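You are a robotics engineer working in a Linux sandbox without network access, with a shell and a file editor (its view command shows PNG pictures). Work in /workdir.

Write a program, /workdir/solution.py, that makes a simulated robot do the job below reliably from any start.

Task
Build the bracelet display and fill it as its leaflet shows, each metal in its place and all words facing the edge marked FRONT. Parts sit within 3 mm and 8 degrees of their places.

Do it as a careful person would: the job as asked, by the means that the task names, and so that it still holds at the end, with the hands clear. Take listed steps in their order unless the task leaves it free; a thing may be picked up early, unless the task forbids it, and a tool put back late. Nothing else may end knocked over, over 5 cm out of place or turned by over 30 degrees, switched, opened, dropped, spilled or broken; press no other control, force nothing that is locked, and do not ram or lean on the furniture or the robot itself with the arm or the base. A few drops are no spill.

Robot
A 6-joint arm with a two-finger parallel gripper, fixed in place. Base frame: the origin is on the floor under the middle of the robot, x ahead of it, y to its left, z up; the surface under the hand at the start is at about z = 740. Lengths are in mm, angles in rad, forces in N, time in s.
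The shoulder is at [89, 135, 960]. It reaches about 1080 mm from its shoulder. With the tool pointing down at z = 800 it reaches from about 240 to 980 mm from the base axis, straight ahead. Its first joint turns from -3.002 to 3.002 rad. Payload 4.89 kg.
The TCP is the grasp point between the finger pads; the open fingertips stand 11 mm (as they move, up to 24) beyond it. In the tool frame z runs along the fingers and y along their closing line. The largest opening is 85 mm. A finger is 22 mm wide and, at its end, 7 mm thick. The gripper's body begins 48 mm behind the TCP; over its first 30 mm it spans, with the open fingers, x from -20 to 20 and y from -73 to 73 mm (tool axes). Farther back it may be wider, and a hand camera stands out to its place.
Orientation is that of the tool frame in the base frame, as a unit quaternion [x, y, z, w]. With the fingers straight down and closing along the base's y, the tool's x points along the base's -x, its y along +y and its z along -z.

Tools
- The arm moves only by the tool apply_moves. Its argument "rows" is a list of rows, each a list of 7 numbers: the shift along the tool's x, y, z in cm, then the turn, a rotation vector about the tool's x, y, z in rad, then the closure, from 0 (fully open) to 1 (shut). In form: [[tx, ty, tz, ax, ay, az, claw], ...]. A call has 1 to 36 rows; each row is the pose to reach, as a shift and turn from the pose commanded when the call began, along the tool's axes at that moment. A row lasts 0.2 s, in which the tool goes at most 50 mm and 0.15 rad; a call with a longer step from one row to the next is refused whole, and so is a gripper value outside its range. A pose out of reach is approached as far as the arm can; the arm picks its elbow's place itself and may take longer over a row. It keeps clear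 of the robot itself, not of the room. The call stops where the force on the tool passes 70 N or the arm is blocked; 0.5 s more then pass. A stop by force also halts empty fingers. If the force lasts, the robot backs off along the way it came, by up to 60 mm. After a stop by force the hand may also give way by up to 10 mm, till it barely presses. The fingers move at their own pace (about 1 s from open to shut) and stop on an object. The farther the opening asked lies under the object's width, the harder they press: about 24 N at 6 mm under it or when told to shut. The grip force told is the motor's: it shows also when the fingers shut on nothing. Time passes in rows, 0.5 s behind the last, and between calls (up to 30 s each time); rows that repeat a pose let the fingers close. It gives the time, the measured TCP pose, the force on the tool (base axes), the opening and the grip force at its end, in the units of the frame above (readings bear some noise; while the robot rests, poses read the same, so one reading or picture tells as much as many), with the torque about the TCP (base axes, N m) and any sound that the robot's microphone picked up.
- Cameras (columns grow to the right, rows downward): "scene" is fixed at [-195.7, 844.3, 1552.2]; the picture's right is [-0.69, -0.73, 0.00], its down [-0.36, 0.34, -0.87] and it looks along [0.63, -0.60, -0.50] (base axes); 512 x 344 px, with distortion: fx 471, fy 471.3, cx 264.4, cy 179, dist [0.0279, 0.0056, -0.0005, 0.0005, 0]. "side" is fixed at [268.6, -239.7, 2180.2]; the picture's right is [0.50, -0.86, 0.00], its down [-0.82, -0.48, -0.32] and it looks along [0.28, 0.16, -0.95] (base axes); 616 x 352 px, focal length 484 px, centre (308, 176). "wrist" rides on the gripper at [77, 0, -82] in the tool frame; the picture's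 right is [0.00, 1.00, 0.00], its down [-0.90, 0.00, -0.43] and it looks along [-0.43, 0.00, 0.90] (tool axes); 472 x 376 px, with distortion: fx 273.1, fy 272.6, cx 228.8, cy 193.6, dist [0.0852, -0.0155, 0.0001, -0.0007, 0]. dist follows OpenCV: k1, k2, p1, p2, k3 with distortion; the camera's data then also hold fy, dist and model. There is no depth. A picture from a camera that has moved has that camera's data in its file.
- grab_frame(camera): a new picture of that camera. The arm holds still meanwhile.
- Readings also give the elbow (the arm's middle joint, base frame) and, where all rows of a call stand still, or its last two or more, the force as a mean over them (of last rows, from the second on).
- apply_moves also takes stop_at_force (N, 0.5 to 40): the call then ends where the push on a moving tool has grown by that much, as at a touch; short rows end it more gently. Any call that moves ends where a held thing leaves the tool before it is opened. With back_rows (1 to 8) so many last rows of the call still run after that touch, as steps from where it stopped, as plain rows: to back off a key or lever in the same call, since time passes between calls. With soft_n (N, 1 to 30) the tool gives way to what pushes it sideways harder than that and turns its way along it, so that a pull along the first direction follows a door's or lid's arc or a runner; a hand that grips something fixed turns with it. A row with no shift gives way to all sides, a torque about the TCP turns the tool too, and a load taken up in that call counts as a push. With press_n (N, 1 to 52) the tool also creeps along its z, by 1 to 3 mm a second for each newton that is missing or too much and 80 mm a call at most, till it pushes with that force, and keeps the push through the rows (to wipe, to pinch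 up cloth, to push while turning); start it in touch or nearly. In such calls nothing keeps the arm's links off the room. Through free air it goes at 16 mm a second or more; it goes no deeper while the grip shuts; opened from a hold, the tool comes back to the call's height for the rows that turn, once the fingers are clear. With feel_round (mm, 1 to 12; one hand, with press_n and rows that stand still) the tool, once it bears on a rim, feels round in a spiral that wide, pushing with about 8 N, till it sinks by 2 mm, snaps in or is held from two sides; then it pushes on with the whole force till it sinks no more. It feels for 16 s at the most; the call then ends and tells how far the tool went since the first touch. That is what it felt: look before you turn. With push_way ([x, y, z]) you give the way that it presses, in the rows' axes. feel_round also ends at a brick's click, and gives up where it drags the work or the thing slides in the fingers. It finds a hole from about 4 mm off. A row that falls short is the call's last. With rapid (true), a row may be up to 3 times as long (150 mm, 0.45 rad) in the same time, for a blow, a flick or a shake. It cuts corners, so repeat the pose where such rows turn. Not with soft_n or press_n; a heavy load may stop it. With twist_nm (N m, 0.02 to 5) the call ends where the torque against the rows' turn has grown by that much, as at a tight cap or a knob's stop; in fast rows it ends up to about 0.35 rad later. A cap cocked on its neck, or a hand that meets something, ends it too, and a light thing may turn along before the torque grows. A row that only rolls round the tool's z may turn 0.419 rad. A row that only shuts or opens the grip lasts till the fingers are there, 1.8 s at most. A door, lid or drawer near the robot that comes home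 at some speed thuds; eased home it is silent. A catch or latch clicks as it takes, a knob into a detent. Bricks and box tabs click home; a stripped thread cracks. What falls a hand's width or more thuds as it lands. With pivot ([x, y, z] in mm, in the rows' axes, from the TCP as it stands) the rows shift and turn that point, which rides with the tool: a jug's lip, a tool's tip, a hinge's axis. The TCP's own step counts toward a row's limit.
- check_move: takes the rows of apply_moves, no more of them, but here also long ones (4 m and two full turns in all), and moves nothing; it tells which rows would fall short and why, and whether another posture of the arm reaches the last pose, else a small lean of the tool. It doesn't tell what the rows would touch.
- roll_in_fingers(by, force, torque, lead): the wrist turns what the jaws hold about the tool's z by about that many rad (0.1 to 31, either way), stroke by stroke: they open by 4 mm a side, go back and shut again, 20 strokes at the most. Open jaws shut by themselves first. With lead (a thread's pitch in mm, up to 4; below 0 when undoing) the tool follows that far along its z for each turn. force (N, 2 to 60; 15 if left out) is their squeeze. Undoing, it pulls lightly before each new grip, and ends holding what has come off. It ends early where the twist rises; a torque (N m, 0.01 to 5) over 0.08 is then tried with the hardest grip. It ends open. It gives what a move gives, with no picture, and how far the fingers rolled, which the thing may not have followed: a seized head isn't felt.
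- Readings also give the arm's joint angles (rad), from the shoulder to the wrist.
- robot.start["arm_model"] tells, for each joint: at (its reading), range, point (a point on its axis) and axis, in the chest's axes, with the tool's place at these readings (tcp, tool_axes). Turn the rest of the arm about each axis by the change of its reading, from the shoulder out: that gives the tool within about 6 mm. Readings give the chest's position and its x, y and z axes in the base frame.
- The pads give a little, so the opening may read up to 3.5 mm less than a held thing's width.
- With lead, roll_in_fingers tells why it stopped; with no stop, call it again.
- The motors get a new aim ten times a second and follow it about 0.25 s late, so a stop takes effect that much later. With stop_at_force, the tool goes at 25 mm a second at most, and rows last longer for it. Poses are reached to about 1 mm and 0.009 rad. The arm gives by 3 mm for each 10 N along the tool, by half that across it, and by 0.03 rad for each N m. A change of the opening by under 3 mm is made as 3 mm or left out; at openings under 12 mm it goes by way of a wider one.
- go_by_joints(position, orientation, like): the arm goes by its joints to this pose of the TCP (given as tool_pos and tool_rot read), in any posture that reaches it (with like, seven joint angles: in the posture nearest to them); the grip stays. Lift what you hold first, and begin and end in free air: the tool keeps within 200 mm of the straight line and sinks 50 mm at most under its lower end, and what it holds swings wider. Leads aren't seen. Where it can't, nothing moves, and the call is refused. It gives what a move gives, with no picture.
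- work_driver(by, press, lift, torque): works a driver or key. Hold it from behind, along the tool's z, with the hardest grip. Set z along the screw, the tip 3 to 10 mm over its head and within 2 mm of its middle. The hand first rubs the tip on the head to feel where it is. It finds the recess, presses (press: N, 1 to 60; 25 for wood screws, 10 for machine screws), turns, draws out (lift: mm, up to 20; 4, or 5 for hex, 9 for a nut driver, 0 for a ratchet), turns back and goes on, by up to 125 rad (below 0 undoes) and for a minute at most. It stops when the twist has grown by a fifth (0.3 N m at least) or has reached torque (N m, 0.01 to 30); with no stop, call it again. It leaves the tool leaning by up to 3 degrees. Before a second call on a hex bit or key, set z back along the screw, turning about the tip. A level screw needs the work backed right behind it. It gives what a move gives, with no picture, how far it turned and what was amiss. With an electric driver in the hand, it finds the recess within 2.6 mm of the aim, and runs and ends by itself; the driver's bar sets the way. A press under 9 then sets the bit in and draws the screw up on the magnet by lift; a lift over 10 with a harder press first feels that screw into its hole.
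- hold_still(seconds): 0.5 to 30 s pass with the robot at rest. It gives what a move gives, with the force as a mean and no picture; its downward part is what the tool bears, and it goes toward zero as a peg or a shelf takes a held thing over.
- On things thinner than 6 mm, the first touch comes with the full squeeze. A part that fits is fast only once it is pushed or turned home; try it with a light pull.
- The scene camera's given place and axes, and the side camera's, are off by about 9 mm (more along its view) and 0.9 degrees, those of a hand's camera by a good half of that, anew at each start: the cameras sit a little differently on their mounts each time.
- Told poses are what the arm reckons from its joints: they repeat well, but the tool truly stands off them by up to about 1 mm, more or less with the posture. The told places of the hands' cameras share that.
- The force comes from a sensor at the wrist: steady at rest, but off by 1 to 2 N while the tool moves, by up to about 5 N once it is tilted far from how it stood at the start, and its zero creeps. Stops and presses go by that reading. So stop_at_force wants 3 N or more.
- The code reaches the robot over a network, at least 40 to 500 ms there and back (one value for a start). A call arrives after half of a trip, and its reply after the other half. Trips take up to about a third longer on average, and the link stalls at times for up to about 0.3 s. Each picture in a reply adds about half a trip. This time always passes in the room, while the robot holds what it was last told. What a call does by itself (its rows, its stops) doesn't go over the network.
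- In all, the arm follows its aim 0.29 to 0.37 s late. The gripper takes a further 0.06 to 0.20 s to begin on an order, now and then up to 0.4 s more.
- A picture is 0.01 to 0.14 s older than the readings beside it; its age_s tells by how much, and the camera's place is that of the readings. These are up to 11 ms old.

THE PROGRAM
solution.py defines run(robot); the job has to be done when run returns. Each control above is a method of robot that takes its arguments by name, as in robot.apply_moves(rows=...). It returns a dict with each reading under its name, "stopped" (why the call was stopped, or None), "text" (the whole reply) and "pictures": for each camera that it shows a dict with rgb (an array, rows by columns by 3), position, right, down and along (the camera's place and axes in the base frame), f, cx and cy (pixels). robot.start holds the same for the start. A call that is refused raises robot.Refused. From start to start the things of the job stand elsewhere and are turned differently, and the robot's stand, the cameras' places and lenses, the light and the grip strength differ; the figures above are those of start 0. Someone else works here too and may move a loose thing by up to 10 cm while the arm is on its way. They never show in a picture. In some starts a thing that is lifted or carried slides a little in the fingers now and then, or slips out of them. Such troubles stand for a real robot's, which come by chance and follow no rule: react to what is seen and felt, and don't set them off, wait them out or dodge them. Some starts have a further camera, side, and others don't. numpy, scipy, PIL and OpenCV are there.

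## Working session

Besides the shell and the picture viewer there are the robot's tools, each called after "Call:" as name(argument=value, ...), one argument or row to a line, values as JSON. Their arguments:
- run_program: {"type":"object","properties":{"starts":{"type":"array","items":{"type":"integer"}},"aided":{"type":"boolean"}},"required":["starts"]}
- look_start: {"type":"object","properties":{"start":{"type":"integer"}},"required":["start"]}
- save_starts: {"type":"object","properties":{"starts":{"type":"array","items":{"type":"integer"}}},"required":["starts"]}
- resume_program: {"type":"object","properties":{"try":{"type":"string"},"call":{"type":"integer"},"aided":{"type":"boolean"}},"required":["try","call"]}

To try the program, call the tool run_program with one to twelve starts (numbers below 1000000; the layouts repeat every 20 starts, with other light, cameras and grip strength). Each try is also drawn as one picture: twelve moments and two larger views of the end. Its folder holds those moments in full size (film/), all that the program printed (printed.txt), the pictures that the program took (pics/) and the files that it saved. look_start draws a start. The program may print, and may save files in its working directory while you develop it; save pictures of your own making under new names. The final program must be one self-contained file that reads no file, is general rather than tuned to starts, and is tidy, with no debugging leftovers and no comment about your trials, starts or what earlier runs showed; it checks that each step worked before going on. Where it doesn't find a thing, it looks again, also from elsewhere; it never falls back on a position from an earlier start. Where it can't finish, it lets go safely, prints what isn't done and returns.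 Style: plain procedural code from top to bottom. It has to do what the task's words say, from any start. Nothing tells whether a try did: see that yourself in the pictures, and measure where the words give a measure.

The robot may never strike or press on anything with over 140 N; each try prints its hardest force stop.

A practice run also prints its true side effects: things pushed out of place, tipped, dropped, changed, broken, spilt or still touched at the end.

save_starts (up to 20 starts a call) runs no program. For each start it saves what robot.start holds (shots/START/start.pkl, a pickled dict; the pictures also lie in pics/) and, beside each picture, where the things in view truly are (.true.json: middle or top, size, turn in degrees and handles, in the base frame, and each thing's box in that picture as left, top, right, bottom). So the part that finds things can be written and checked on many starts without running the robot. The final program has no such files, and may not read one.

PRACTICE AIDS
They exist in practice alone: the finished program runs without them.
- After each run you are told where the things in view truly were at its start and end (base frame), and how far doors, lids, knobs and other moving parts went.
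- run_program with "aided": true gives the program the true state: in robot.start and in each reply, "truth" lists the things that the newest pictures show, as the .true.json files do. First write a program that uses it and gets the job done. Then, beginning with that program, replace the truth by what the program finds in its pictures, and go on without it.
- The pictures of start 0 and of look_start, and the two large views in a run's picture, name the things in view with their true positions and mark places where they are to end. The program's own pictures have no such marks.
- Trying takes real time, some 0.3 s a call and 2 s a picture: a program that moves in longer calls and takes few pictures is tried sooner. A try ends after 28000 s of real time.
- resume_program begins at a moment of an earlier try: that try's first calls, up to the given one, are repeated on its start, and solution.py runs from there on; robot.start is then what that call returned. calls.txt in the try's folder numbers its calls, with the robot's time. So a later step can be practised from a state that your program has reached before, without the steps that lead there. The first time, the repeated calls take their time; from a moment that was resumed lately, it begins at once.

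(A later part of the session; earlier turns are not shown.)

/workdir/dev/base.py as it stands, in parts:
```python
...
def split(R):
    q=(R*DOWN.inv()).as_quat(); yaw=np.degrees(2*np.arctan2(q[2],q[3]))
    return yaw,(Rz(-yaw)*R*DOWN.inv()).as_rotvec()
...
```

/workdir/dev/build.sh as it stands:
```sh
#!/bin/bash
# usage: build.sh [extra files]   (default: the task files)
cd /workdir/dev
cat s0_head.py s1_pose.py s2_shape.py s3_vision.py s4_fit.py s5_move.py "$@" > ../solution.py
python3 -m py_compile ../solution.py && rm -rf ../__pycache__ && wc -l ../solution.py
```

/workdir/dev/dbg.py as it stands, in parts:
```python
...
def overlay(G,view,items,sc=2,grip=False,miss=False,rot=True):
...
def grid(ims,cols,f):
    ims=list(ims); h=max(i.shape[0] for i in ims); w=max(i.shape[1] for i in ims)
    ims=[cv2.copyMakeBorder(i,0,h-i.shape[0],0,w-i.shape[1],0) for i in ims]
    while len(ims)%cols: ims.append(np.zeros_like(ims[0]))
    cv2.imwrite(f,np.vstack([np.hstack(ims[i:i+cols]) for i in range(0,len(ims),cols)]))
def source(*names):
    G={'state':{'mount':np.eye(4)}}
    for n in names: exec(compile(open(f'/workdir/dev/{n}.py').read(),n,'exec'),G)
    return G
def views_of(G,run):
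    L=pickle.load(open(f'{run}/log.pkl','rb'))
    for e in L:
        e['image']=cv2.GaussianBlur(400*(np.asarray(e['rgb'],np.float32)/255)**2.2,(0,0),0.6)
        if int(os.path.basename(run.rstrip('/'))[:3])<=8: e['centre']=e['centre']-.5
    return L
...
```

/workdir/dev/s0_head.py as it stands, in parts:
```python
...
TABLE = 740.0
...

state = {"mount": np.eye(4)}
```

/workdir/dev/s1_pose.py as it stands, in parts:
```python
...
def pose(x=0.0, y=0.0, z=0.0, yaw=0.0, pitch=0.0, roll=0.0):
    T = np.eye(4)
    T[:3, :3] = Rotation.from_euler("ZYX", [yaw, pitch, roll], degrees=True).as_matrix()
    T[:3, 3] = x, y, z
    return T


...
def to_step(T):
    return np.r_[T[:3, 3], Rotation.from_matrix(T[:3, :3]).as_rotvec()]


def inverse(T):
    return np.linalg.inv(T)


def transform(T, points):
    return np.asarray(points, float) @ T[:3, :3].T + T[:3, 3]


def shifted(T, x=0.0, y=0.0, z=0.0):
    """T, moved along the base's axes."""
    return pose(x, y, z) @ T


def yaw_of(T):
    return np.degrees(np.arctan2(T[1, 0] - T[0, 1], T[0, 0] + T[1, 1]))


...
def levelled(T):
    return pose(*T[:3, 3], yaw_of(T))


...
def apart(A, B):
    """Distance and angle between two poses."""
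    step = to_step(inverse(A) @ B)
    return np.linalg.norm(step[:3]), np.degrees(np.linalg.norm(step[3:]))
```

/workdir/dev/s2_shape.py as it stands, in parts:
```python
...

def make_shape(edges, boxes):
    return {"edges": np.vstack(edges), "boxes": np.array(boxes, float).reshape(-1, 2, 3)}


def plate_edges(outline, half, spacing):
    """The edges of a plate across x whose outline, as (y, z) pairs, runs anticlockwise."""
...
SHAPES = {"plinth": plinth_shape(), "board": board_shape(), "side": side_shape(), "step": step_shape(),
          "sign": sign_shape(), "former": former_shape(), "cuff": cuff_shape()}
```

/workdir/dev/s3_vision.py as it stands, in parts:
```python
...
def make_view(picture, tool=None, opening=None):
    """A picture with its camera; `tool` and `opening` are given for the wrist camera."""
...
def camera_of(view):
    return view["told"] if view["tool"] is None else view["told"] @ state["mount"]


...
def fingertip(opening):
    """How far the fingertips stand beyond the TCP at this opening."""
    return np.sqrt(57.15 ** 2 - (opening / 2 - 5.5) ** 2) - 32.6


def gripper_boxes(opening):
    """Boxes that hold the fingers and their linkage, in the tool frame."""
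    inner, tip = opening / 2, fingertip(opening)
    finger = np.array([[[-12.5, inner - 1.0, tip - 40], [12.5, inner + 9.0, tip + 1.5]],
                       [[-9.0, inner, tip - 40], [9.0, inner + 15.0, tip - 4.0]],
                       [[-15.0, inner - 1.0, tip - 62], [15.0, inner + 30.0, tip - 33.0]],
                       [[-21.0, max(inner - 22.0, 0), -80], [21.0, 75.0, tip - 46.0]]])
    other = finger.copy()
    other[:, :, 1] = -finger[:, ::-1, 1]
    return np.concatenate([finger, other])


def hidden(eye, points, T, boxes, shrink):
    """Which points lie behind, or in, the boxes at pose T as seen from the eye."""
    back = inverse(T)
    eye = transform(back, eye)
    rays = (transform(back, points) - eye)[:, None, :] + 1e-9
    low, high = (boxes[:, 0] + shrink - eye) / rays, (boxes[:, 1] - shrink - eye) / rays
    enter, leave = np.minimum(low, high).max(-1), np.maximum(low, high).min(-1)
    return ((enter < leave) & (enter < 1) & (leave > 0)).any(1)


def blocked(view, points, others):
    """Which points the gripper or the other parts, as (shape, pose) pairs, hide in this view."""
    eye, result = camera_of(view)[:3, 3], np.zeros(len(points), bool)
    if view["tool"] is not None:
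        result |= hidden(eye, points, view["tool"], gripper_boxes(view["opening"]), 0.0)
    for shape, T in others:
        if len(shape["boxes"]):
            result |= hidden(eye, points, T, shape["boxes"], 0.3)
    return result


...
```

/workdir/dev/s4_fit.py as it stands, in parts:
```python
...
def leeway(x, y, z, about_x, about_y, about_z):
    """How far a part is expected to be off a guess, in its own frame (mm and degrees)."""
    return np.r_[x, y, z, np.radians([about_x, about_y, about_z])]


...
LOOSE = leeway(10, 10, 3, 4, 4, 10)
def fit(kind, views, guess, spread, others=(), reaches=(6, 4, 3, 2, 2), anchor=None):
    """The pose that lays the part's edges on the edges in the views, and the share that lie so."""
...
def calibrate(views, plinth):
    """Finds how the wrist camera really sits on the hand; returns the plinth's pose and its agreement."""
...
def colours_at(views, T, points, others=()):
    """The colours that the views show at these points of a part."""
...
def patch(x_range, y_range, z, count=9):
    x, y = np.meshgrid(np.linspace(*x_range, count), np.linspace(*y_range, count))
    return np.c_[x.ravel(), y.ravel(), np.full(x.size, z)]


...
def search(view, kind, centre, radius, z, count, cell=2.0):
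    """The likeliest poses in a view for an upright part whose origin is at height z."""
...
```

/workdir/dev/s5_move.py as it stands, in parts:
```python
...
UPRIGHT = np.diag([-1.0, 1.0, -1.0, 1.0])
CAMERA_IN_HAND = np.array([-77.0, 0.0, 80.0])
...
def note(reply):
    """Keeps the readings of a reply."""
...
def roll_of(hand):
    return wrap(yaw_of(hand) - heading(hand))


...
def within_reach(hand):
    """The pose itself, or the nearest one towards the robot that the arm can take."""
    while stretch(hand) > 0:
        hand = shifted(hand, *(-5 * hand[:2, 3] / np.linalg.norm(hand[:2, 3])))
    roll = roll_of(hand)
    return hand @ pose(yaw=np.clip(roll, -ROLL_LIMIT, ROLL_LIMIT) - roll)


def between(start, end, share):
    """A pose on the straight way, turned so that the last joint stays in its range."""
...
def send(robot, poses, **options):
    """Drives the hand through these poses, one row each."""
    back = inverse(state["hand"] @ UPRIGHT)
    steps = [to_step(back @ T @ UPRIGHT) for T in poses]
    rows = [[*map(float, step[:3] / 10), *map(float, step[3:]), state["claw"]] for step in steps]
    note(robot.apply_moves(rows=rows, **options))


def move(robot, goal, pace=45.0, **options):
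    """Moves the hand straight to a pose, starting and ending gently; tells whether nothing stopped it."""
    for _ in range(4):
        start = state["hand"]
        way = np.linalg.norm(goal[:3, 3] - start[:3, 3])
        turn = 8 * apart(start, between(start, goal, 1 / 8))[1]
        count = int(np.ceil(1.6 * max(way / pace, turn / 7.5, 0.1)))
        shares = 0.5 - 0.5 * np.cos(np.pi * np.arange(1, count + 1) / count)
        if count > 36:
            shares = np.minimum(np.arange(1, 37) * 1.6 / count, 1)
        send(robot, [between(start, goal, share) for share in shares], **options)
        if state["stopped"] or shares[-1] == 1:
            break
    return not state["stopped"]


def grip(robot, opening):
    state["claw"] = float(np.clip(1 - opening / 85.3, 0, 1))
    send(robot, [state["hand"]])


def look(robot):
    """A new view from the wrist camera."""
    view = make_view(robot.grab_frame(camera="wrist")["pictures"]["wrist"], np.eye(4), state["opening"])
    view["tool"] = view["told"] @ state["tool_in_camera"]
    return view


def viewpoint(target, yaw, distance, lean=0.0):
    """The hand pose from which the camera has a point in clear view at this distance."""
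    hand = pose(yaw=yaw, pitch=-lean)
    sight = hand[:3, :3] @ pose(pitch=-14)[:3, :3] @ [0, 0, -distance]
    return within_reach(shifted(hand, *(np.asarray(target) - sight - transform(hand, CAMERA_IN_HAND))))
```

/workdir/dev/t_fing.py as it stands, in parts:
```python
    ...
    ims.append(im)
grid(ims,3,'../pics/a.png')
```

View /workdir/pics/a.png

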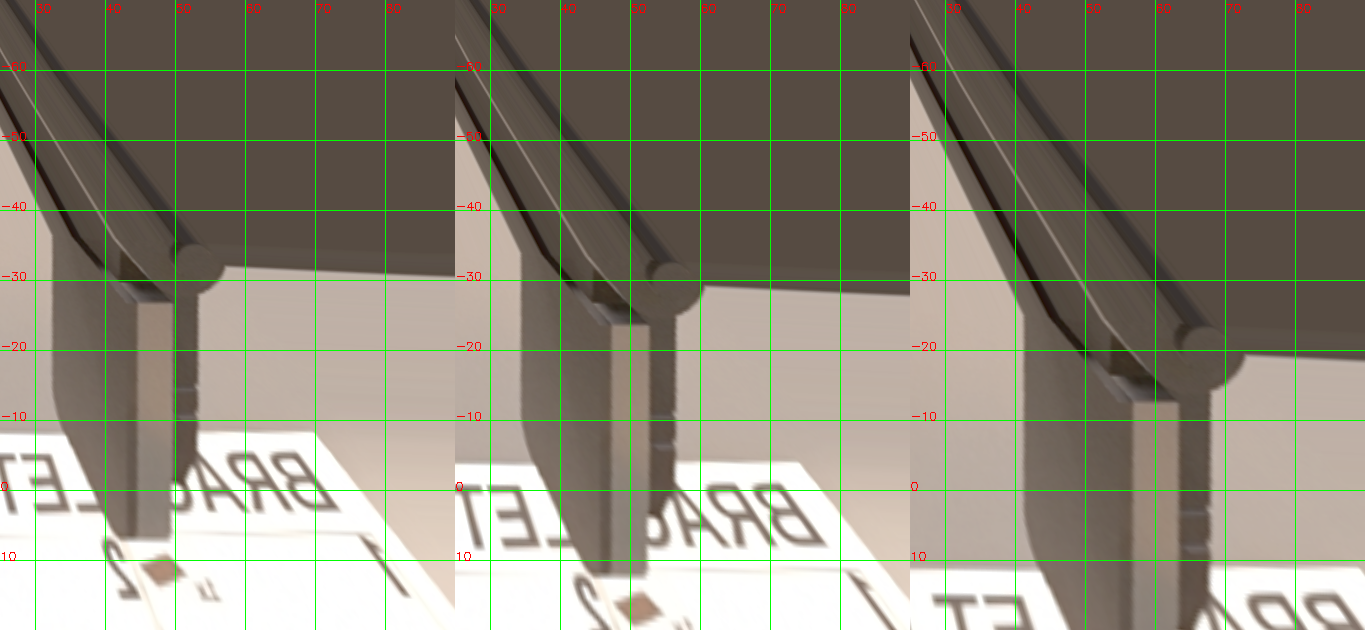

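```bash
cd /workdir/dev; python3 - <<'E'
s=open('s2_shape.py').read()
s=s.replace('''def make_shape(edges, boxes):
    return {"edges": np.vstack(edges), "boxes": np.array(boxes, float).reshape(-1, 2, 3)}
''','''def make_shape(edges, boxes):
    edges, boxes = np.vstack(edges), np.array(boxes, float).reshape(-1, 2, 3)
    points = np.vstack([edges[:, :3], boxes.reshape(-1, 3)])
    return {"edges": edges, "boxes": boxes, "hull": np.array([[points.min(0), points.max(0)]])}
''')
open('s2_shape.py','w').write(s)
s=open('s3_vision.py').read()
a=s.index('def gripper_boxes'); b=s.index('def hidden')
s=s[:a]+'''def gripper_boxes(opening):
    """Boxes that hold the fingers and their linkage, in the tool frame."""
    inner, tip = opening / 2, fingertip(opening)
    finger = np.array([[[-11.5, inner - 0.5, tip - 40], [11.5, inner + 7.5, tip]],
                       [[-8.0, inner, tip - 40], [8.0, inner + 15.0, tip - 6.0]],
                       [[-10.0, inner, tip - 45], [10.0, inner + 22.0, tip - 24.0]],
                       [[-19.0, inner - 4.0, tip - 62], [19.0, inner + 31.0, tip - 38.0]],
                       [[-20.0, max(inner - 22.0, 0), -80], [20.0, 73.0, -48.0]]])
    other = finger.copy()
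    other[:, :, 1] = -finger[:, ::-1, 1]
    return np.concatenate([finger, other])


'''+s[b:]
s=s.replace('gripper_boxes(view["opening"]), 0.0)','gripper_boxes(view["opening"]), -1.2)')
open('s3_vision.py','w').write(s)

s=open('s5_move.py').read()
a=s.index('def move(')
s=s[:a]+'''def move(robot, goal, pace=45.0, **options):
    """Moves the hand straight to a pose, starting and ending gently; tells whether nothing stopped it."""
    for _ in range(4):
        start = state["hand"]
        way = np.linalg.norm(goal[:3, 3] - start[:3, 3])
        turn = 8 * apart(start, between(start, goal, 1 / 8))[1]
        count = int(np.ceil(1.6 * max(way / pace, turn / 7.5, 0.1)))
        shares = 0.5 - 0.5 * np.cos(np.pi * np.arange(1, count + 1) / count)
        if count > 36:
            shares = np.minimum(np.arange(1, 37) * 1.6 / count, 1)
        send(robot, [between(start, goal, share) for share in shares], **options)
        if state["stopped"] or shares[-1] == 1:
            break
    return not state["stopped"]


def settle(robot, goal):
    """Brings the hand to a pose as closely as the arm allows."""
    for _ in range(5):
        if not move(robot, goal, 15.0):
            return False
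        miss = to_step(inverse(goal) @ state["hand"])
        if np.hypot(miss[0], miss[1]) < 0.3 and np.abs(miss[3:]).max() < 0.003:
            break
    return True


def creep(robot, goal, stride, force):
    """Moves in short rows until the goal or a touch; tells whether it got there untouched."""
    start = state["hand"]
    count = int(np.clip(np.ceil(apart(start, goal)[0] / stride), 1, 36))
    send(robot, [between(start, goal, (i + 1) / count) for i in range(count)], stop_at_force=force)
    return not state["stopped"]


def grip(robot, opening):
    state["claw"] = float(np.clip(1 - opening / 85.3, 0, 1))
    send(robot, [state["hand"]])


def look(robot):
    """A new view from the wrist camera."""
    view = make_view(robot.grab_frame(camera="wrist")["pictures"]["wrist"], np.eye(4), state["opening"])
    view["tool"] = view["told"] @ state["tool_in_camera"]
    state["hand"] = view["tool"] @ UPRIGHT
    return view


def viewpoint(target, yaw, distance, lean=0.0):
    """The hand pose from which the camera has a point in clear view at this distance."""
    hand = pose(yaw=yaw, pitch=-lean)
    sight = hand[:3, :3] @ pose(pitch=-14)[:3, :3] @ [0, 0, -distance]
    return within_reach(shifted(hand, *(np.asarray(target) - sight - transform(hand, CAMERA_IN_HAND))))


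# ---------------------------------------------------------------- keeping clear

def obstacles(*left_out):
    """Points on everything known that stands on the table."""
    clouds = [transform(part["pose"], SHAPES[part["kind"]]["edges"][::2, :3]) for part in state["parts"]
              if not any(part is other for other in (state["held"], *left_out))]
    return np.vstack([np.zeros((1, 3)), *clouds])


def gap_below(T, boxes, points):
    """The least distance between the points and the boxes at pose T, or the space above the boxes."""
    local = transform(inverse(T), points)
    local = local[np.hypot(local[:, 0], local[:, 1]) < 200][:, None, :]
    outside = np.maximum(boxes[:, 0] - local, (local - boxes[:, 1]) * [1, 1, 0]).clip(0)
    return np.linalg.norm(outside, axis=-1).min(initial=200.0)


def hand_boxes(opening):
    """Boxes that hold the gripper and its camera, in the hand frame."""
    fingers = np.sort(gripper_boxes(opening) * [-1, 1, -1], axis=1)
    return np.concatenate([fingers, [[[-42, -45, 78], [42, 45, 200]], [[-102, -28, 62], [0, 28, 200]]]])


def clearance(hand, points):
    """How much room the hand and what it holds have at a pose."""
    room = min(gap_below(hand, hand_boxes(state["opening"]), points), hand[2, 3] - 25 - TABLE - 30)
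    if state["held"]:
        T, hull = hand @ state["in_hand"], SHAPES[state["held"]["kind"]]["hull"]
        room = min(room, gap_below(T, hull, points), T[2, 3] + hull[0, 0, 2] - TABLE - 20)
    return room


def raised(hand, room):
    """The pose, lifted until it has this much room."""
    points = obstacles()
    while clearance(within_reach(hand), points) < room and hand[2, 3] < TABLE + 400:
        hand = shifted(hand, z=5)
    return within_reach(hand)


def travel(robot, goal):
    """Takes the hand to a pose, over whatever stands in the way."""
    start, points = state["hand"], obstacles()
    room = min(20.0, clearance(start, points), clearance(goal, points)) - 1
    if apart(start, goal)[0] > 150:
        room = 20.0
    for lift in range(0, 300, 10):
        height = min(start[2, 3], goal[2, 3]) + lift
        first, last = (within_reach(shifted(T, z=max(height - T[2, 3], 0))) for T in (start, goal))
        if all(clearance(between(first, last, share), points) >= room for share in np.linspace(0, 1, 21)):
            break
    stages = [T for T, end in ((first, start), (last, goal)) if apart(T, end)[0] > 1] + [goal]
    return all(move(robot, T) for T in stages)
'''
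open('s5_move.py','w').write(s)
s=open('s0_head.py').read()
s=s.replace('state = {"mount": np.eye(4)}','state = {"mount": np.eye(4), "parts": [], "held": None, "claw": 0.0}')
open('s0_head.py','w').write(s)
s=open('dbg.py').read()
s=s.replace("G={'state':{'mount':np.eye(4)}}","G={}")
open('dbg.py','w').write(s)
E
cat > s6_find.py <<'E'


# ---------------------------------------------------------------- finding the parts

REST_HEIGHT = {"plinth": 0, "board": 0, "side": 24, "step": 18, "sign": 12, "former": 4, "cuff": 4}
CONFIRMED = {"plinth": 0.5, "board": 0.4, "side": 0.42, "step": 0.4, "sign": 0.4, "former": 0.35, "cuff": 0.3}


def hiding(part=None):
    """The known parts that may hide this one, as (shape, pose) pairs."""
    return [(SHAPES[other["kind"]], other["pose"]) for other in state["parts"]
            if other is not part and other is not state["held"]]


def aim_of(view):
    """The point of the table in the middle of a view."""
    camera = camera_of(view)
    return camera[:3, 3] + camera[:3, 2] * (TABLE - camera[2, 3]) / camera[2, 2]


def discover(kind, views, count):
    """Adds up to so many new parts of a kind that the views show; returns them."""
    fits, found = [], []
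    for view in views:
        for _, guess in search(view, kind, aim_of(view), 330, TABLE + REST_HEIGHT[kind], 8):
            if not any(apart(guess, T)[0] < 10 and score > CONFIRMED[kind] for T, score in fits):
                fits.append(fit(kind, views, guess, LOOSE, hiding()))
    for T, score in sorted(fits, key=lambda pair: -pair[1]):
        known = [part["pose"] for part in state["parts"] if part["kind"] == kind]
        if score > CONFIRMED[kind] and len(found) < count and all(apart(T, other)[0] > 30 for other in known):
            found.append({"kind": kind, "pose": T, "placed": False})
            state["parts"].append(found[-1])
    return found


def view_from(robot, hand):
    travel(robot, hand)
    return look(robot)


def bearing(point):
    return np.degrees(np.arctan2(point[1], point[0]))


def find_plinth(robot):
    """Finds the plinth and its FRONT, and calibrates the wrist camera on it."""
    scene = make_view(robot.start["pictures"]["scene"])
    T = search(scene, "plinth", (450, 0), 800, TABLE, 3, 4.0)[0][1]
    views = [view_from(robot, viewpoint(T[:3, 3], bearing(T[:, 3]), 370))]
    T = search(views[0], "plinth", T[:3, 3], 150, TABLE, 1, 3.0)[0][1]
    frame = pose(*T[:2, 3], TABLE + 18, bearing(T[:, 3]))
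    for x, y, turn, distance, lean in ((0, -60, 0, 300, 25), (0, -170, 0, 330, 0), (0, -50, -110, 230, 0),
                                       (-40, 0, 0, 190, 0), (0, 50, 90, 230, 0), (0, 170, 0, 330, 0)):
        views.append(view_from(robot, viewpoint(transform(frame, [x, y, 0]), yaw_of(frame) + turn, distance, lean)))
    T, score = calibrate(views, T)
    lettering = [colours_at(views, T @ pose(yaw=turn), patch((-22, 22), (-90, -80), 18, 15)).mean(1).std()
                 for turn in (0, 180)]
    plinth = {"kind": "plinth", "pose": T @ pose(yaw=180 * np.argmax(lettering)), "placed": True}
    state["parts"].append(plinth)
    print("plinth", to_step(plinth["pose"]), score, lettering, to_step(state["mount"]))
    return plinth, frame
E
cat > x_exp1.py <<'E'


def in_hand_view(view):
    back = inverse(view["tool"] @ UPRIGHT)
    return {**view, "told": back @ view["told"], "tool": UPRIGHT}


def sight(robot, hand, height):
    """Views of the place under a hand pose, taken with the hand turned as it will be there."""
    return [view_from(robot, raised(shifted(hand @ pose(x, y), z=height), 10)) for x, y in ((-30, -35), (55, 35), (0, 0))]


def show(name, T):
    print(name, np.round(T[:3, 3], 2), np.round(Rotation.from_matrix(T[:3, :3]).as_euler("ZYX", degrees=True), 2))


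def pick(robot, part, grasp, width, opening, hover):
    grip(robot, opening)
    views = sight(robot, levelled(part["pose"]) @ grasp, hover)
    show("before", part["pose"])
    part["pose"], score = fit(part["kind"], views, part["pose"], LOOSE, hiding(part))
    show("fit %.2f" % score, part["pose"])
    goal = levelled(part["pose"]) @ grasp
    settle(robot, shifted(goal, z=hover - 8))
    creep(robot, goal, 3, 6)
    settle(robot, goal)
    grip(robot, 0)
    view = look(robot)
    state.update(held=part, in_hand=inverse(state["hand"]) @ part["pose"])
    show("in hand", state["in_hand"])
    T, score = fit(part["kind"], [in_hand_view(view)], state["in_hand"], LOOSE)
    show("seen %.2f w %.1f" % (score, state["opening"]), T)
    creep(robot, shifted(state["hand"], z=25), 3, 15)


def place(robot, part, receivers, local, entry):
    plinth = state["parts"][0]
    goal = plinth["pose"] @ local @ inverse(state["in_hand"])
    views = sight(robot, goal, entry + 25)
    held = (SHAPES[part["kind"]], None)
    for other in receivers:
        show("receiver was", other["pose"])
        other["pose"], score = fit(other["kind"], views, other["pose"], leeway(5, 5, 1, .1, .1, 3), hiding(other))
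        show("receiver %.2f" % score, other["pose"])
    T, score = fit(part["kind"], [in_hand_view(v) for v in views], state["in_hand"], LOOSE)
    show("seen %.2f" % score, T)
    if part["kind"] == "side":
        target = levelled(plinth["pose"]) @ local
    else:
        a, b = (other["pose"][:3, 3] for other in receivers)
        target = pose(*(a + b) / 2, bearing(b - a)) @ pose(z=-18) @ local
    target = min((target, target @ pose(yaw=180)), key=lambda t: apart(t, goal @ state["in_hand"])[1])
    in_hand = pose(T[0, 3], T[1, 3], state["in_hand"][2, 3], yaw_of(T))
    goal = target @ inverse(in_hand)
    show("goal", goal)
    settle(robot, shifted(goal, z=entry + 4))
    look(robot)
    show("at", state["hand"])
    creep(robot, shifted(goal, z=-2), 0.8, 5)
    show("down", state["hand"]); print(state["stopped"], state["force"])
    look(robot)
    if state["hand"][2, 3] > goal[2, 3] + 2.5:
        r = robot.apply_moves(rows=[[0] * 6 + [state["claw"]]] * 2, press_n=15, feel_round=3); note(r); print(r["text"][:600])
        show("felt", state["hand"])
        look(robot)
    grip(robot, state["opening"] + 10)
    part.update(pose=target, placed=True); state["held"] = None
    move(robot, shifted(state["hand"], z=50), 10)
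    views = sight(robot, goal, 60)
    part["pose"], score = fit(part["kind"], views, part["pose"], LOOSE, hiding(part))
    show("placed %.2f" % score, inverse(plinth["pose"]) @ part["pose"])


def run(robot):
    note(robot.start)
    first = make_view(robot.start["pictures"]["wrist"], state["hand"] @ UPRIGHT, 85)
    state["tool_in_camera"] = inverse(first["told"]) @ first["tool"]
    plinth, frame = find_plinth(robot)
    views = [view_from(robot, viewpoint(transform(frame, [x, y, 0]), yaw_of(frame) + r, d)) for x, y, r, d in ((-60, 290, 0, 370), (60, 330, -30, 300))]
    sides, steps, sign = discover("side", views, 2), discover("step", views, 2), discover("sign", views, 1)
    for p in state["parts"]: show(p["kind"], p["pose"])
    for part, x in zip(sides, (-113, 113)):
        pick(robot, part, pose(0, 22, 44 + fingertip(10), 90), 10, 26, 40)
        place(robot, part, [plinth], pose(x, 0, 18), 13)
    for part, (y, z) in zip(steps, ((-57.5, 44), (22.5, 80))):
        turn = min((0, 180), key=lambda t: abs(roll_of(part["pose"] @ pose(yaw=t))))
        pick(robot, part, pose(0, 0, fingertip(54), turn), 54, 63, 35)
        flip = min((0, 180), key=lambda t: abs(roll_of(plinth["pose"] @ pose(yaw=t + turn))))
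        place(robot, part, sides, pose(0, y, z, flip), 8)
E
./build.sh s6_find.py x_exp1.py hook.py
```

```text
833 ../solution.py
```

Call:
run_program(
  starts=[3],
)

```text
start 3: the program ran to its end; ended at 357 s after 226 calls; force stops 0; side effects: none; picture: runs/009_start3/film.png
truly, at the start (base frame, mm): display plinth middle [538.0, 424.0, 749.0], turned 21.0 degrees; stepped side middle [396.0, 748.0, 815.0], turned 46.0 degrees; cuff former middle [743.0, 336.0, 761.0], turned -46.0 degrees; aluminium wide cuff middle [664.0, 189.0, 755.0], turned -179.0 degrees; stepped side middle [425.0, 778.0, 815.0], turned 46.0 degrees; cuff former middle [806.0, 271.0, 761.0], turned -46.0 degrees; brass wide cuff middle [648.0, 40.0, 747.0], turned -158.0 degrees; cuff former middle [868.0, 206.0, 761.0], turned -46.0 degrees; cuff former middle [928.0, 242.0, 761.0], turned 47.0 degrees; display step middle [318.0, 667.0, 766.0], turned -44.0 degrees; cuff former middle [794.0, 384.0, 761.0], turned -46.0 degrees; copper wide cuff middle [816.0, 156.0, 755.0], turned -46.0 degrees; display step middle [262.0, 610.0, 766.0], turned -44.0 degrees; cuff former middle [856.0, 319.0, 761.0], turned -46.0 degrees; aluminium wide cuff middle [691.0, 286.0, 755.0], turned -46.0 degrees; brass wide cuff middle [754.0, 221.0, 755.0], turned -46.0 degrees
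truly, at the end (base frame, mm): display plinth middle [538.0, 427.0, 749.0], turned 21.0 degrees; stepped side middle [432.0, 388.0, 809.0], turned 21.0 degrees; cuff former middle [743.0, 336.0, 761.0], turned -46.0 degrees; aluminium wide cuff middle [664.0, 189.0, 755.0], turned -179.0 degrees; stepped side middle [643.0, 468.0, 809.0], turned 21.0 degrees; cuff former middle [806.0, 271.0, 761.0], turned -46.0 degrees; brass wide cuff middle [648.0, 40.0, 747.0], turned -158.0 degrees; cuff former middle [868.0, 206.0, 761.0], turned -46.0 degrees; cuff former middle [928.0, 242.0, 761.0], turned 47.0 degrees; display step middle [529.0, 449.0, 828.0], turned -159.0 degrees; cuff former middle [794.0, 384.0, 761.0], turned -46.0 degrees; copper wide cuff middle [816.0, 156.0, 755.0], turned -46.0 degrees; display step middle [559.0, 374.0, 792.0], turned -159.0 degrees; cuff former middle [856.0, 319.0, 761.0], turned -46.0 degrees; aluminium wide cuff middle [691.0, 286.0, 755.0], turned -46.0 degrees; brass wide cuff middle [754.0, 221.0, 755.0], turned -46.0 degrees
 [20.86  0.    0.  ]
at [559.7  372.8  816.36] [20.95  0.18  0.23]
down [559.8 372.4 813.7] [20.98  0.43  0.2 ]
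stopped in row 8: the force on the tool changed by as much as was asked; the commanded pose now lies on the row's line, as far along as the tool got [-0.2  0.3  0.6]
time: 270.4
tool_pos: [560.1, 374.1, 808.4]
tool_rot: [-0.177, 0.984, 0.0, 0.017]
force: [-0.4, -0.1, 2.7]
mean force: [-0.31, -0.45, 7.11]
moment: [-0.11, 0.17, 0.01]
grip_width: 54.0
finger_force: 23.6
joint angles: [0.429, 0.553, 0.0, 1.796, 2.381, 1.578, 0.073]
elbow: [260.0, 99.1, 1322.0]
joints allow a turn about the tool's z of: [2.967, -3.142]
the tool went since the first touch: [-0.4, 1.5, -5.5]
chest position: [-0.0, -0.1, 960.0]
chest axes: [[1.0, 0.0, 0.0], [0.0, 1.0, 0.0], [0.0, 0.0, 1.0]]
stopped in row 2: it sank and bears again, or is held from two sides; the commanded pose is
felt [560.1 374.1 808.4] [20.4  -1.92 -0.35]
placed 0.28 [  1.28 -55.57  43.27] [ 0.14 -0.37  1.19]
before [318.04 667.13 758.62] [135.93  -0.53  -1.22]
fit 0.50 [318.52 667.25 758.1 ] [135.68  -0.2   -1.6 ]
in hand [ -0.58  -0.62 -19.77] [-0.07 -0.08 -1.86]
seen 0.52 w 54.0 [ -0.5   -0.52 -19.75] [ 0.02  0.09 -3.03]
receiver was [434.03 384.81 757.06] [20.48 -0.16  0.29]
receiver 0.26 [434.14 384.99 757.48] [ 2.09e+01 -2.00e-02  2.70e-01]
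receiver was [643.5  466.56 758.63] [20.04  0.11 -0.85]
receiver 0.21 [642.66 466.1  759.73] [20.65  0.12 -0.87]
seen 0.41 [ -0.67  -0.43 -19.92] [ 0.04  0.08 -1.95]
goal [530.72 447.16 840.37] [21.22  0.    0.  ]
at [531.39 447.23 852.28] [21.26 -0.06 -0.22]
down [531.1 447.3 844.6] [21.32  0.13 -0.09]
stopped in row 15: the force on the tool changed by as much as was asked; the commanded pose now lies on the row's line, as far along as the tool got [-0.2 -0.2  0.2]
time: 346.5
tool_pos: [530.1, 449.3, 839.1]
tool_rot: [-0.181, 0.984, -0.004, 0.002]
force: [0.1, 0.1, 1.7]
mean force: [-0.07, -0.18, 7.26]
moment: [0.03, -0.01, 0.01]
grip_width: 54.0
finger_force: 23.5
joint angles: [0.559, 0.56, 0.0, 1.667, 2.229, 1.58, 0.195]
elbow: [248.1, 126.1, 1320.0]
joints allow a turn about the tool's z of: [2.793, -3.142]
the tool went since the first touch: [-1.4, 1.5, -5.4]
chest position: [-0.0, -0.1, 960.0]
chest axes: [[1.0, 0.0, 0.0], [0.0, 1.0, 0.0], [0.0, 0.0, 1.0]]
stopped in row 2: it sank and bears again, or is held from two sides; the commanded pose is
felt [530.1 449.3 839.1] [20.85 -0.14 -0.49]
placed 0.27 [ 0.11 24.18 80.04] [ 0.6  -0.13  0.98]
cpu 11
```

```bash
cd /workdir/runs/009_start3; grep -v "^\(tool_\|force\|mean\|moment\|grip_\|finger\|joint\|elbow\|chest\|time\)" printed.txt | head -70; grep -n "creep\|place<" trace.txt | cut -c1-330
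```

```text
plinth [ 5.38808380e+02  4.24414545e+02  7.39988057e+02  2.71138441e-04
 -1.47991556e-04  3.70741982e-01] 0.74840613757705 [np.float64(73.42234278915215), np.float64(8.30804200572495)] [ 2.53529038  1.09550037 -3.12358782 -0.00328898  0.00854768 -0.00377559]
plinth [538.81 424.41 739.99] [ 2.124e+01 -1.000e-02  1.000e-02]
side [396.   748.27 763.83] [45.68 -0.44  0.31]
side [425.13 778.25 763.96] [45.9  -0.32  0.38]
step [262.22 609.78 757.59] [135.8   -0.3   -1.28]
step [318.04 667.13 758.62] [135.93  -0.53  -1.22]
sign [363.06 713.63 752.07] [135.77  -0.19   0.43]
before [396.   748.27 763.83] [45.68 -0.44  0.31]
fit 0.60 [396.21 747.8  763.26] [ 4.57e+01 -2.00e-02 -1.00e-01]
in hand [-22.36  -1.06 -68.51] [-8.985e+01 -2.000e-02 -2.700e-01]
seen 0.80 w 10.0 [-23.93  -0.42 -69.77] [-8.972e+01 -1.000e-02 -2.350e+00]
receiver was [538.81 424.41 739.99] [ 2.124e+01 -1.000e-02  1.000e-02]
receiver 0.67 [538.62 424.94 739.88] [21.36  0.08 -0.07]
seen 0.83 [-21.81  -0.31 -69.29] [-89.7    0.15  -0.16]
goal [425.25 404.01 826.39] [111.07   0.     0.  ]
at [424.3  403.99 843.55] [1.1121e+02 4.0000e-02 1.6000e-01]
down [425.4 404.3 825.8] [111.19  -0.26  -0.38]
stopped in row 24: the force on the tool changed by as much as was asked; the commanded pose now lies on the row's line, as far along as the tool got [ 0.  -0.3  0.1]
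placed 0.64 [-112.6    -0.     17.53] [-0.14 -0.26  0.36]
before [425.13 778.25 763.96] [45.9  -0.32  0.38]
fit 0.64 [425.51 778.09 763.63] [45.58 -0.15  0.13]
in hand [-22.08  -0.39 -69.29] [-9.0e+01 -2.7e-01  1.0e-02]
seen 0.85 w 10.0 [-22.99  -0.1  -70.  ] [-89.76   0.32  -1.51]
receiver was [538.62 424.94 739.88] [21.36  0.08 -0.07]
receiver 0.69 [538.59 424.54 739.92] [21.12  0.03 -0.1 ]
seen 0.85 [-23.19  -0.36 -74.03] [-8.977e+01  2.000e-02 -1.670e+00]
goal [635.39 486.79 827.2 ] [110.88   0.     0.  ]
at [634.91 486.78 843.92] [1.1068e+02 1.3000e-01 8.0000e-02]
down [635.9 486.9 830.8] [110.78   0.     0.  ]
stopped in row 22: the force on the tool changed by as much as was asked; the commanded pose now lies on the row's line, as far along as the tool got [ 0.4 -0.4  0.6]
the tool went since the first touch: [0.9, 2.2, -2.4]
felt [636.7 488.9 828.2] [110.11   0.23   0.12]
placed 0.54 [113.86   0.96  17.52] [-0.52  0.08 -0.8 ]
before [262.22 609.78 757.59] [135.8   -0.3   -1.28]
fit 0.49 [262.74 610.14 758.14] [135.76   0.    -1.81]
in hand [ -0.82  -0.25 -20.86] [ 0.29  0.08 -1.51]
seen 0.50 w 54.0 [ -0.81  -0.53 -20.7 ] [ 0.39  0.07 -2.4 ]
receiver was [433.77 383.94 757.58] [21.22 -0.17  0.28]
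receiver 0.35 [434.03 384.81 757.06] [20.48 -0.16  0.29]
receiver was [644.46 466.48 757.38] [20.6   0.11 -0.89]
receiver 0.18 [643.5  466.56 758.63] [20.04  0.11 -0.85]
seen 0.30 [ -0.81  -0.57 -20.86] [ 0.46 -0.16 -2.49]
goal [560.22 372.94 804.7 ] [20.86  0.    0.  ]
at [559.7  372.8  816.36] [20.95  0.18  0.23]
down [559.8 372.4 813.7] [20.98  0.43  0.2 ]
stopped in row 8: the force on the tool changed by as much as was asked; the commanded pose now lies on the row's line, as far along as the tool got [-0.2  0.3  0.6]
the tool went since the first touch: [-0.4, 1.5, -5.5]
stopped in row 2: it sank and bears again, or is held from two sides; the commanded pose is
felt [560.1 374.1 808.4] [20.4  -1.92 -0.35]
placed 0.28 [  1.28 -55.57  43.27] [ 0.14 -0.37  1.19]
before [318.04 667.13 758.62] [135.93  -0.53  -1.22]
fit 0.50 [318.52 667.25 758.1 ] [135.68  -0.2   -1.6 ]
in hand [ -0.58  -0.62 -19.77] [-0.07 -0.08 -1.86]
seen 0.52 w 54.0 [ -0.5   -0.52 -19.75] [ 0.02  0.09 -3.03]
receiver was [434.03 384.81 757.06] [20.48 -0.16  0.29]
receiver 0.26 [434.14 384.99 757.48] [ 2.09e+01 -2.00e-02  2.70e-01]
receiver was [643.5  466.56 758.63] [20.04  0.11 -0.85]
receiver 0.21 [642.66 466.1  759.73] [20.65  0.12 -0.87]
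seen 0.41 [ -0.67  -0.43 -19.92] [ 0.04  0.08 -1.95]
goal [530.72 447.16 840.37] [21.22  0.    0.  ]
at [531.39 447.23 852.28] [21.26 -0.06 -0.22]
down [531.1 447.3 844.6] [21.32  0.13 -0.09]
stopped in row 15: the force on the tool changed by as much as was asked; the commanded pose now lies on the row's line, as far along as the tool got [-0.2 -0.2  0.2]
the tool went since the first touch: [-1.4, 1.5, -5.4]
stopped in row 2: it sank and bears again, or is held from two sides; the commanded pose is
felt [530.1 449.3 839.1] [20.85 -0.14 -0.49]
placed 0.27 [ 0.11 24.18 80.04] [ 0.6  -0.13  0.98]
cpu 11
35:35 creep<pick<run 11 {'stop_at_force': 6} 70.0 [380.7, 763.0, 832.4] [0.4, 0.3, 0.4] [-0.03, 0.03, 0.0] 25.9 0.0 
43:43 creep<pick<run 9 {'stop_at_force': 15} 80.5 [380.0, 762.2, 856.7] [0.2, 0.1, -1.0] [0.01, 0.02, -0.03] 10.0 23.6 
58:58 creep<place<run 24 {'stop_at_force': 5} 104.1 [425.4, 404.3, 825.8] [0.0, -0.3, 0.1] [0.01, -0.01, -0.03] 10.0 23.5 {'stopped': "stopped in row 24: the force on the tool changed by as much as was asked; the commanded pose now lies on the row's line, as far along as the tool got", 'stopped in row 24': "the force on the tool
60:60 grip<place<run 1  106.1 [425.4, 404.3, 825.9] [0.3, -0.4, 0.1] [0.08, 0.02, -0.02] 20.4 0.1 {'mean force': [0.37, -0.54, 0.09]}
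61:61 move<place<run 8  108.6 [425.7, 404.2, 875.7] [0.3, -0.6, -0.8] [0.11, 0.01, -0.02] 20.4 0.0 
90:90 creep<pick<run 11 {'stop_at_force': 6} 145.7 [410.3, 793.5, 832.0] [-0.1, -0.4, 0.4] [0.07, -0.02, -0.01] 26.4 0.0 
98:98 creep<pick<run 9 {'stop_at_force': 15} 156.2 [410.1, 792.9, 857.4] [0.0, 0.1, -1.3] [0.03, 0.01, -0.03] 10.0 23.6 
111:111 creep<place<run 24 {'stop_at_force': 5} 176.4 [635.9, 486.9, 830.8] [0.4, -0.4, 0.6] [0.12, 0.06, 0.01] 10.0 23.7 {'stopped': "stopped in row 22: the force on the tool changed by as much as was asked; the commanded pose now lies on the row's line, as far along as the tool got", 'stopped in row 22': "the force on the tool
115:115 grip<place<run 1  196.7 [636.6, 488.8, 828.1] [-0.3, -0.4, -0.1] [0.09, -0.06, -0.02] 20.4 0.1 {'mean force': [-0.26, -0.33, 0.12]}
116:116 move<place<run 8  199.3 [638.2, 488.3, 874.7] [0.1, -0.1, -0.4] [0.04, 0.02, -0.02] 20.4 0.1 
139:139 creep<pick<run 9 {'stop_at_force': 6} 228.9 [263.3, 610.0, 778.9] [0.4, 0.1, 0.9] [0.02, 0.03, 0.0] 62.8 0.1 
147:147 creep<pick<run 9 {'stop_at_force': 15} 239.8 [261.9, 609.8, 802.7] [-0.4, -0.2, -0.8] [0.08, -0.08, -0.03] 54.0 23.7 
164:164 creep<place<run 18 {'stop_at_force': 5} 265.0 [559.8, 372.4, 813.7] [-0.2, 0.3, 0.6] [-0.01, 0.05, 0.01] 54.0 24.0 {'stopped': "stopped in row 8: the force on the tool changed by as much as was asked; the commanded pose now lies on the row's line, as far along as the tool got", 'stopped in row 8': "the force on the tool 
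168:168 grip<place<run 1  272.3 [560.1, 374.1, 808.4] [0.2, 0.0, 0.6] [0.01, 0.03, 0.01] 64.3 0.0 {'mean force': [0.18, 0.16, 0.64]}
169:169 move<place<run 8  274.8 [560.2, 374.3, 857.7] [0.2, -0.1, 0.2] [0.04, 0.04, -0.01] 64.3 0.1 
190:190 creep<pick<run 10 {'stop_at_force': 6} 303.2 [318.4, 667.3, 778.6] [-0.1, 0.3, 0.8] [-0.02, -0.02, 0.0] 64.3 0.0 
198:198 creep<pick<run 9 {'stop_at_force': 15} 314.2 [318.4, 667.5, 803.1] [0.1, 0.2, -1.2] [-0.01, 0.01, 0.0] 54.0 23.4 
215:215 creep<place<run 18 {'stop_at_force': 5} 340.7 [531.1, 447.3, 844.6] [-0.2, -0.2, 0.2] [0.07, -0.06, -0.03] 54.0 23.6 {'stopped': "stopped in row 15: the force on the tool changed by as much as was asked; the commanded pose now lies on the row's line, as far along as the tool got", 'stopped in row 15': "the force on the t
219:219 grip<place<run 1  348.4 [530.1, 449.3, 839.0] [-0.2, 0.3, 0.8] [-0.02, -0.02, -0.02] 64.3 0.1 {'mean force': [-0.3, 0.16, 0.81]}
220:220 move<place<run 8  350.9 [530.4, 448.8, 888.6] [0.0, -0.2, 0.0] [0.04, -0.01, -0.04] 64.3 0.1 
```

View /workdir/runs/009_start3/film.png

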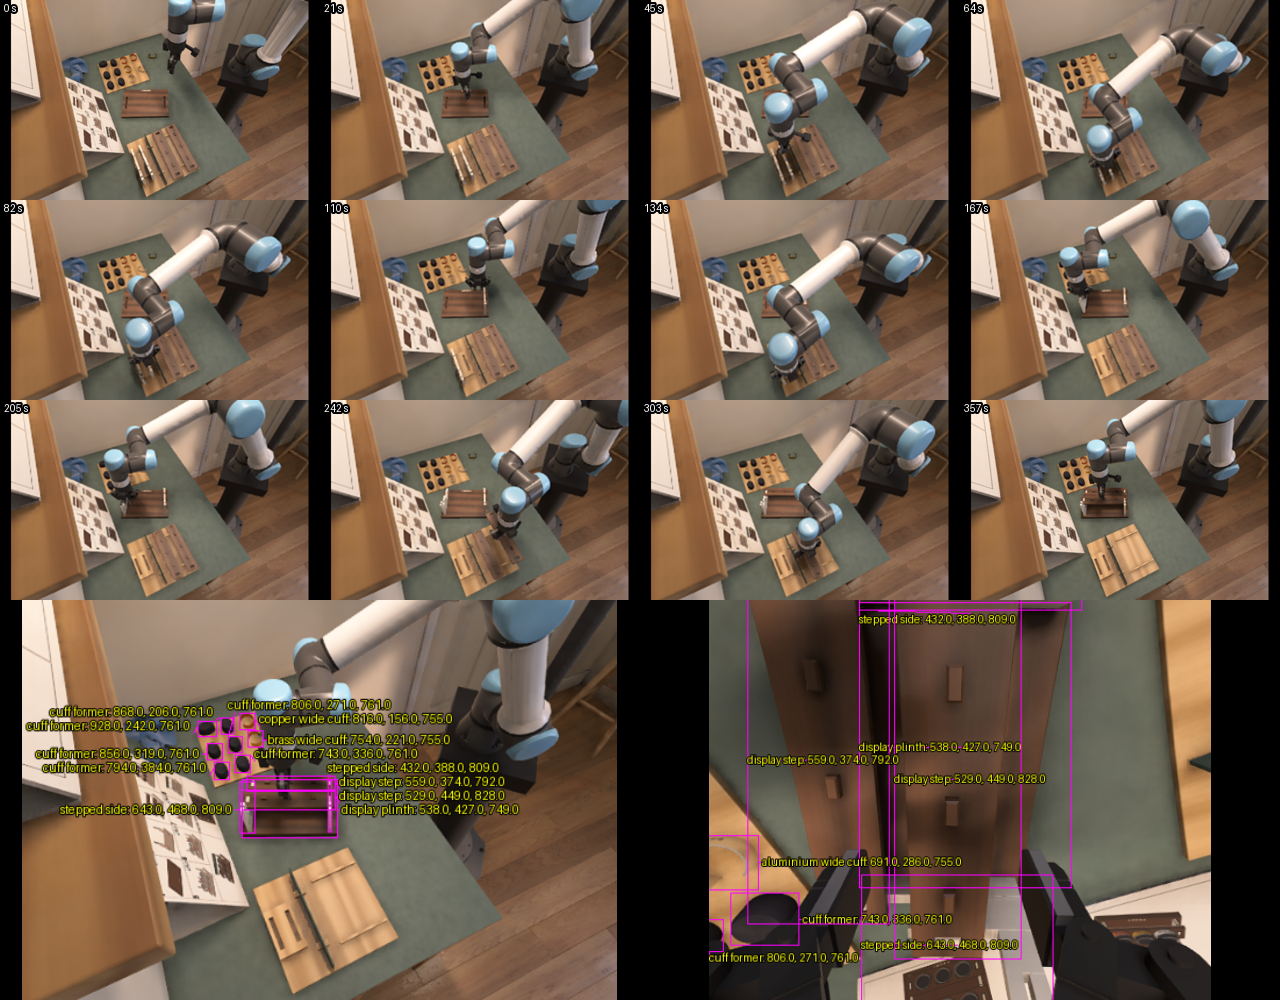

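```bash
cd /workdir/dev; cat > ov.py <<'E'
# usage: ov.py run idx,idx,.. [scale] [cols] [n=no overlay]   (state taken from the NEXT look unless index ends with '!')
from dbg import *
G=source('s0_head','s1_pose','s2_shape','s3_vision','s4_fit'); globals().update({k:v for k,v in G.items() if not k.startswith('__')})
run=glob.glob('/workdir/runs/'+sys.argv[1]+'*')[0]; L=views_of(G,run)
if len(sys.argv)<3:
    print(' | '.join(f"{e['i']} n{e['n']} {e['by']}" for e in L)); sys.exit()
sc=float(sys.argv[3]) if len(sys.argv)>3 else 1.5; cols=int(sys.argv[4]) if len(sys.argv)>4 else 2; ims=[]
for a in sys.argv[2].split(','):
    i=int(a.split(':')[0]); j=int(a.split(':')[1]) if ':' in a else i
    v=L[i]; st=L[j]['state']; state['mount']=st['mount']; items=[]
    for p in st['parts']:
        if p['kind'] not in SHAPES: continue
        items.append((SHAPES[p['kind']], v['tool']@np.diag([-1.,1,-1,1])@st['in_hand'] if p is st['held'] else p['pose']))
    if len(sys.argv)>5: items=[]
    v['rgb']=np.uint8(255*(v['rgb']/255.)**0.75)
    im=overlay(G,v,items,sc); cv2.putText(im,f"{i} {v['by']}",(5,im.shape[0]-8),0,.5,(0,255,255)); ims.append(im)
grid(ims,cols,'../pics/a.png')
E
python3 ov.py 009; python3 ov.py 009 29,30,44,45 1.6
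```

```text
0 n2 view_from<find_plinth | 1 n4 view_from<find_plinth | 2 n6 view_from<find_plinth | 3 n8 view_from<find_plinth | 4 n10 view_from<find_plinth | 5 n12 view_from<find_plinth | 6 n14 view_from<find_plinth | 7 n16 view_from<run | 8 n18 view_from<run | 9 n21 view_from<sight | 10 n25 view_from<sight | 11 n29 view_from<sight | 12 n42 pick<run | 13 n47 view_from<sight | 14 n49 view_from<sight | 15 n51 view_from<sight | 16 n57 place<run | 17 n59 place<run | 18 n63 view_from<sight | 19 n67 view_from<sight | 20 n71 view_from<sight | 21 n76 view_from<sight | 22 n80 view_from<sight | 23 n84 view_from<sight | 24 n97 pick<run | 25 n102 view_from<sight | 26 n104 view_from<sight | 27 n106 view_from<sight | 28 n110 place<run | 29 n112 place<run | 30 n114 place<run | 31 n118 view_from<sight | 32 n122 view_from<sight | 33 n126 view_from<sight | 34 n131 view_from<sight | 35 n133 view_from<sight | 36 n135 view_from<sight | 37 n146 pick<run | 38 n151 view_from<sight | 39 n154 view_from<sight | 40 n157 view_from<sight | 41 n163 place<run | 42 n165 place<run | 43 n167 place<run | 44 n171 view_from<sight | 45 n173 view_from<sight | 46 n175 view_from<sight | 47 n179 view_from<sight | 48 n182 view_from<sight | 49 n184 view_from<sight | 50 n197 pick<run | 51 n202 view_from<sight | 52 n205 view_from<sight | 53 n208 view_from<sight | 54 n214 place<run | 55 n216 place<run | 56 n218 place<run | 57 n222 view_from<sight | 58 n224 view_from<sight | 59 n226 view_from<sight
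```

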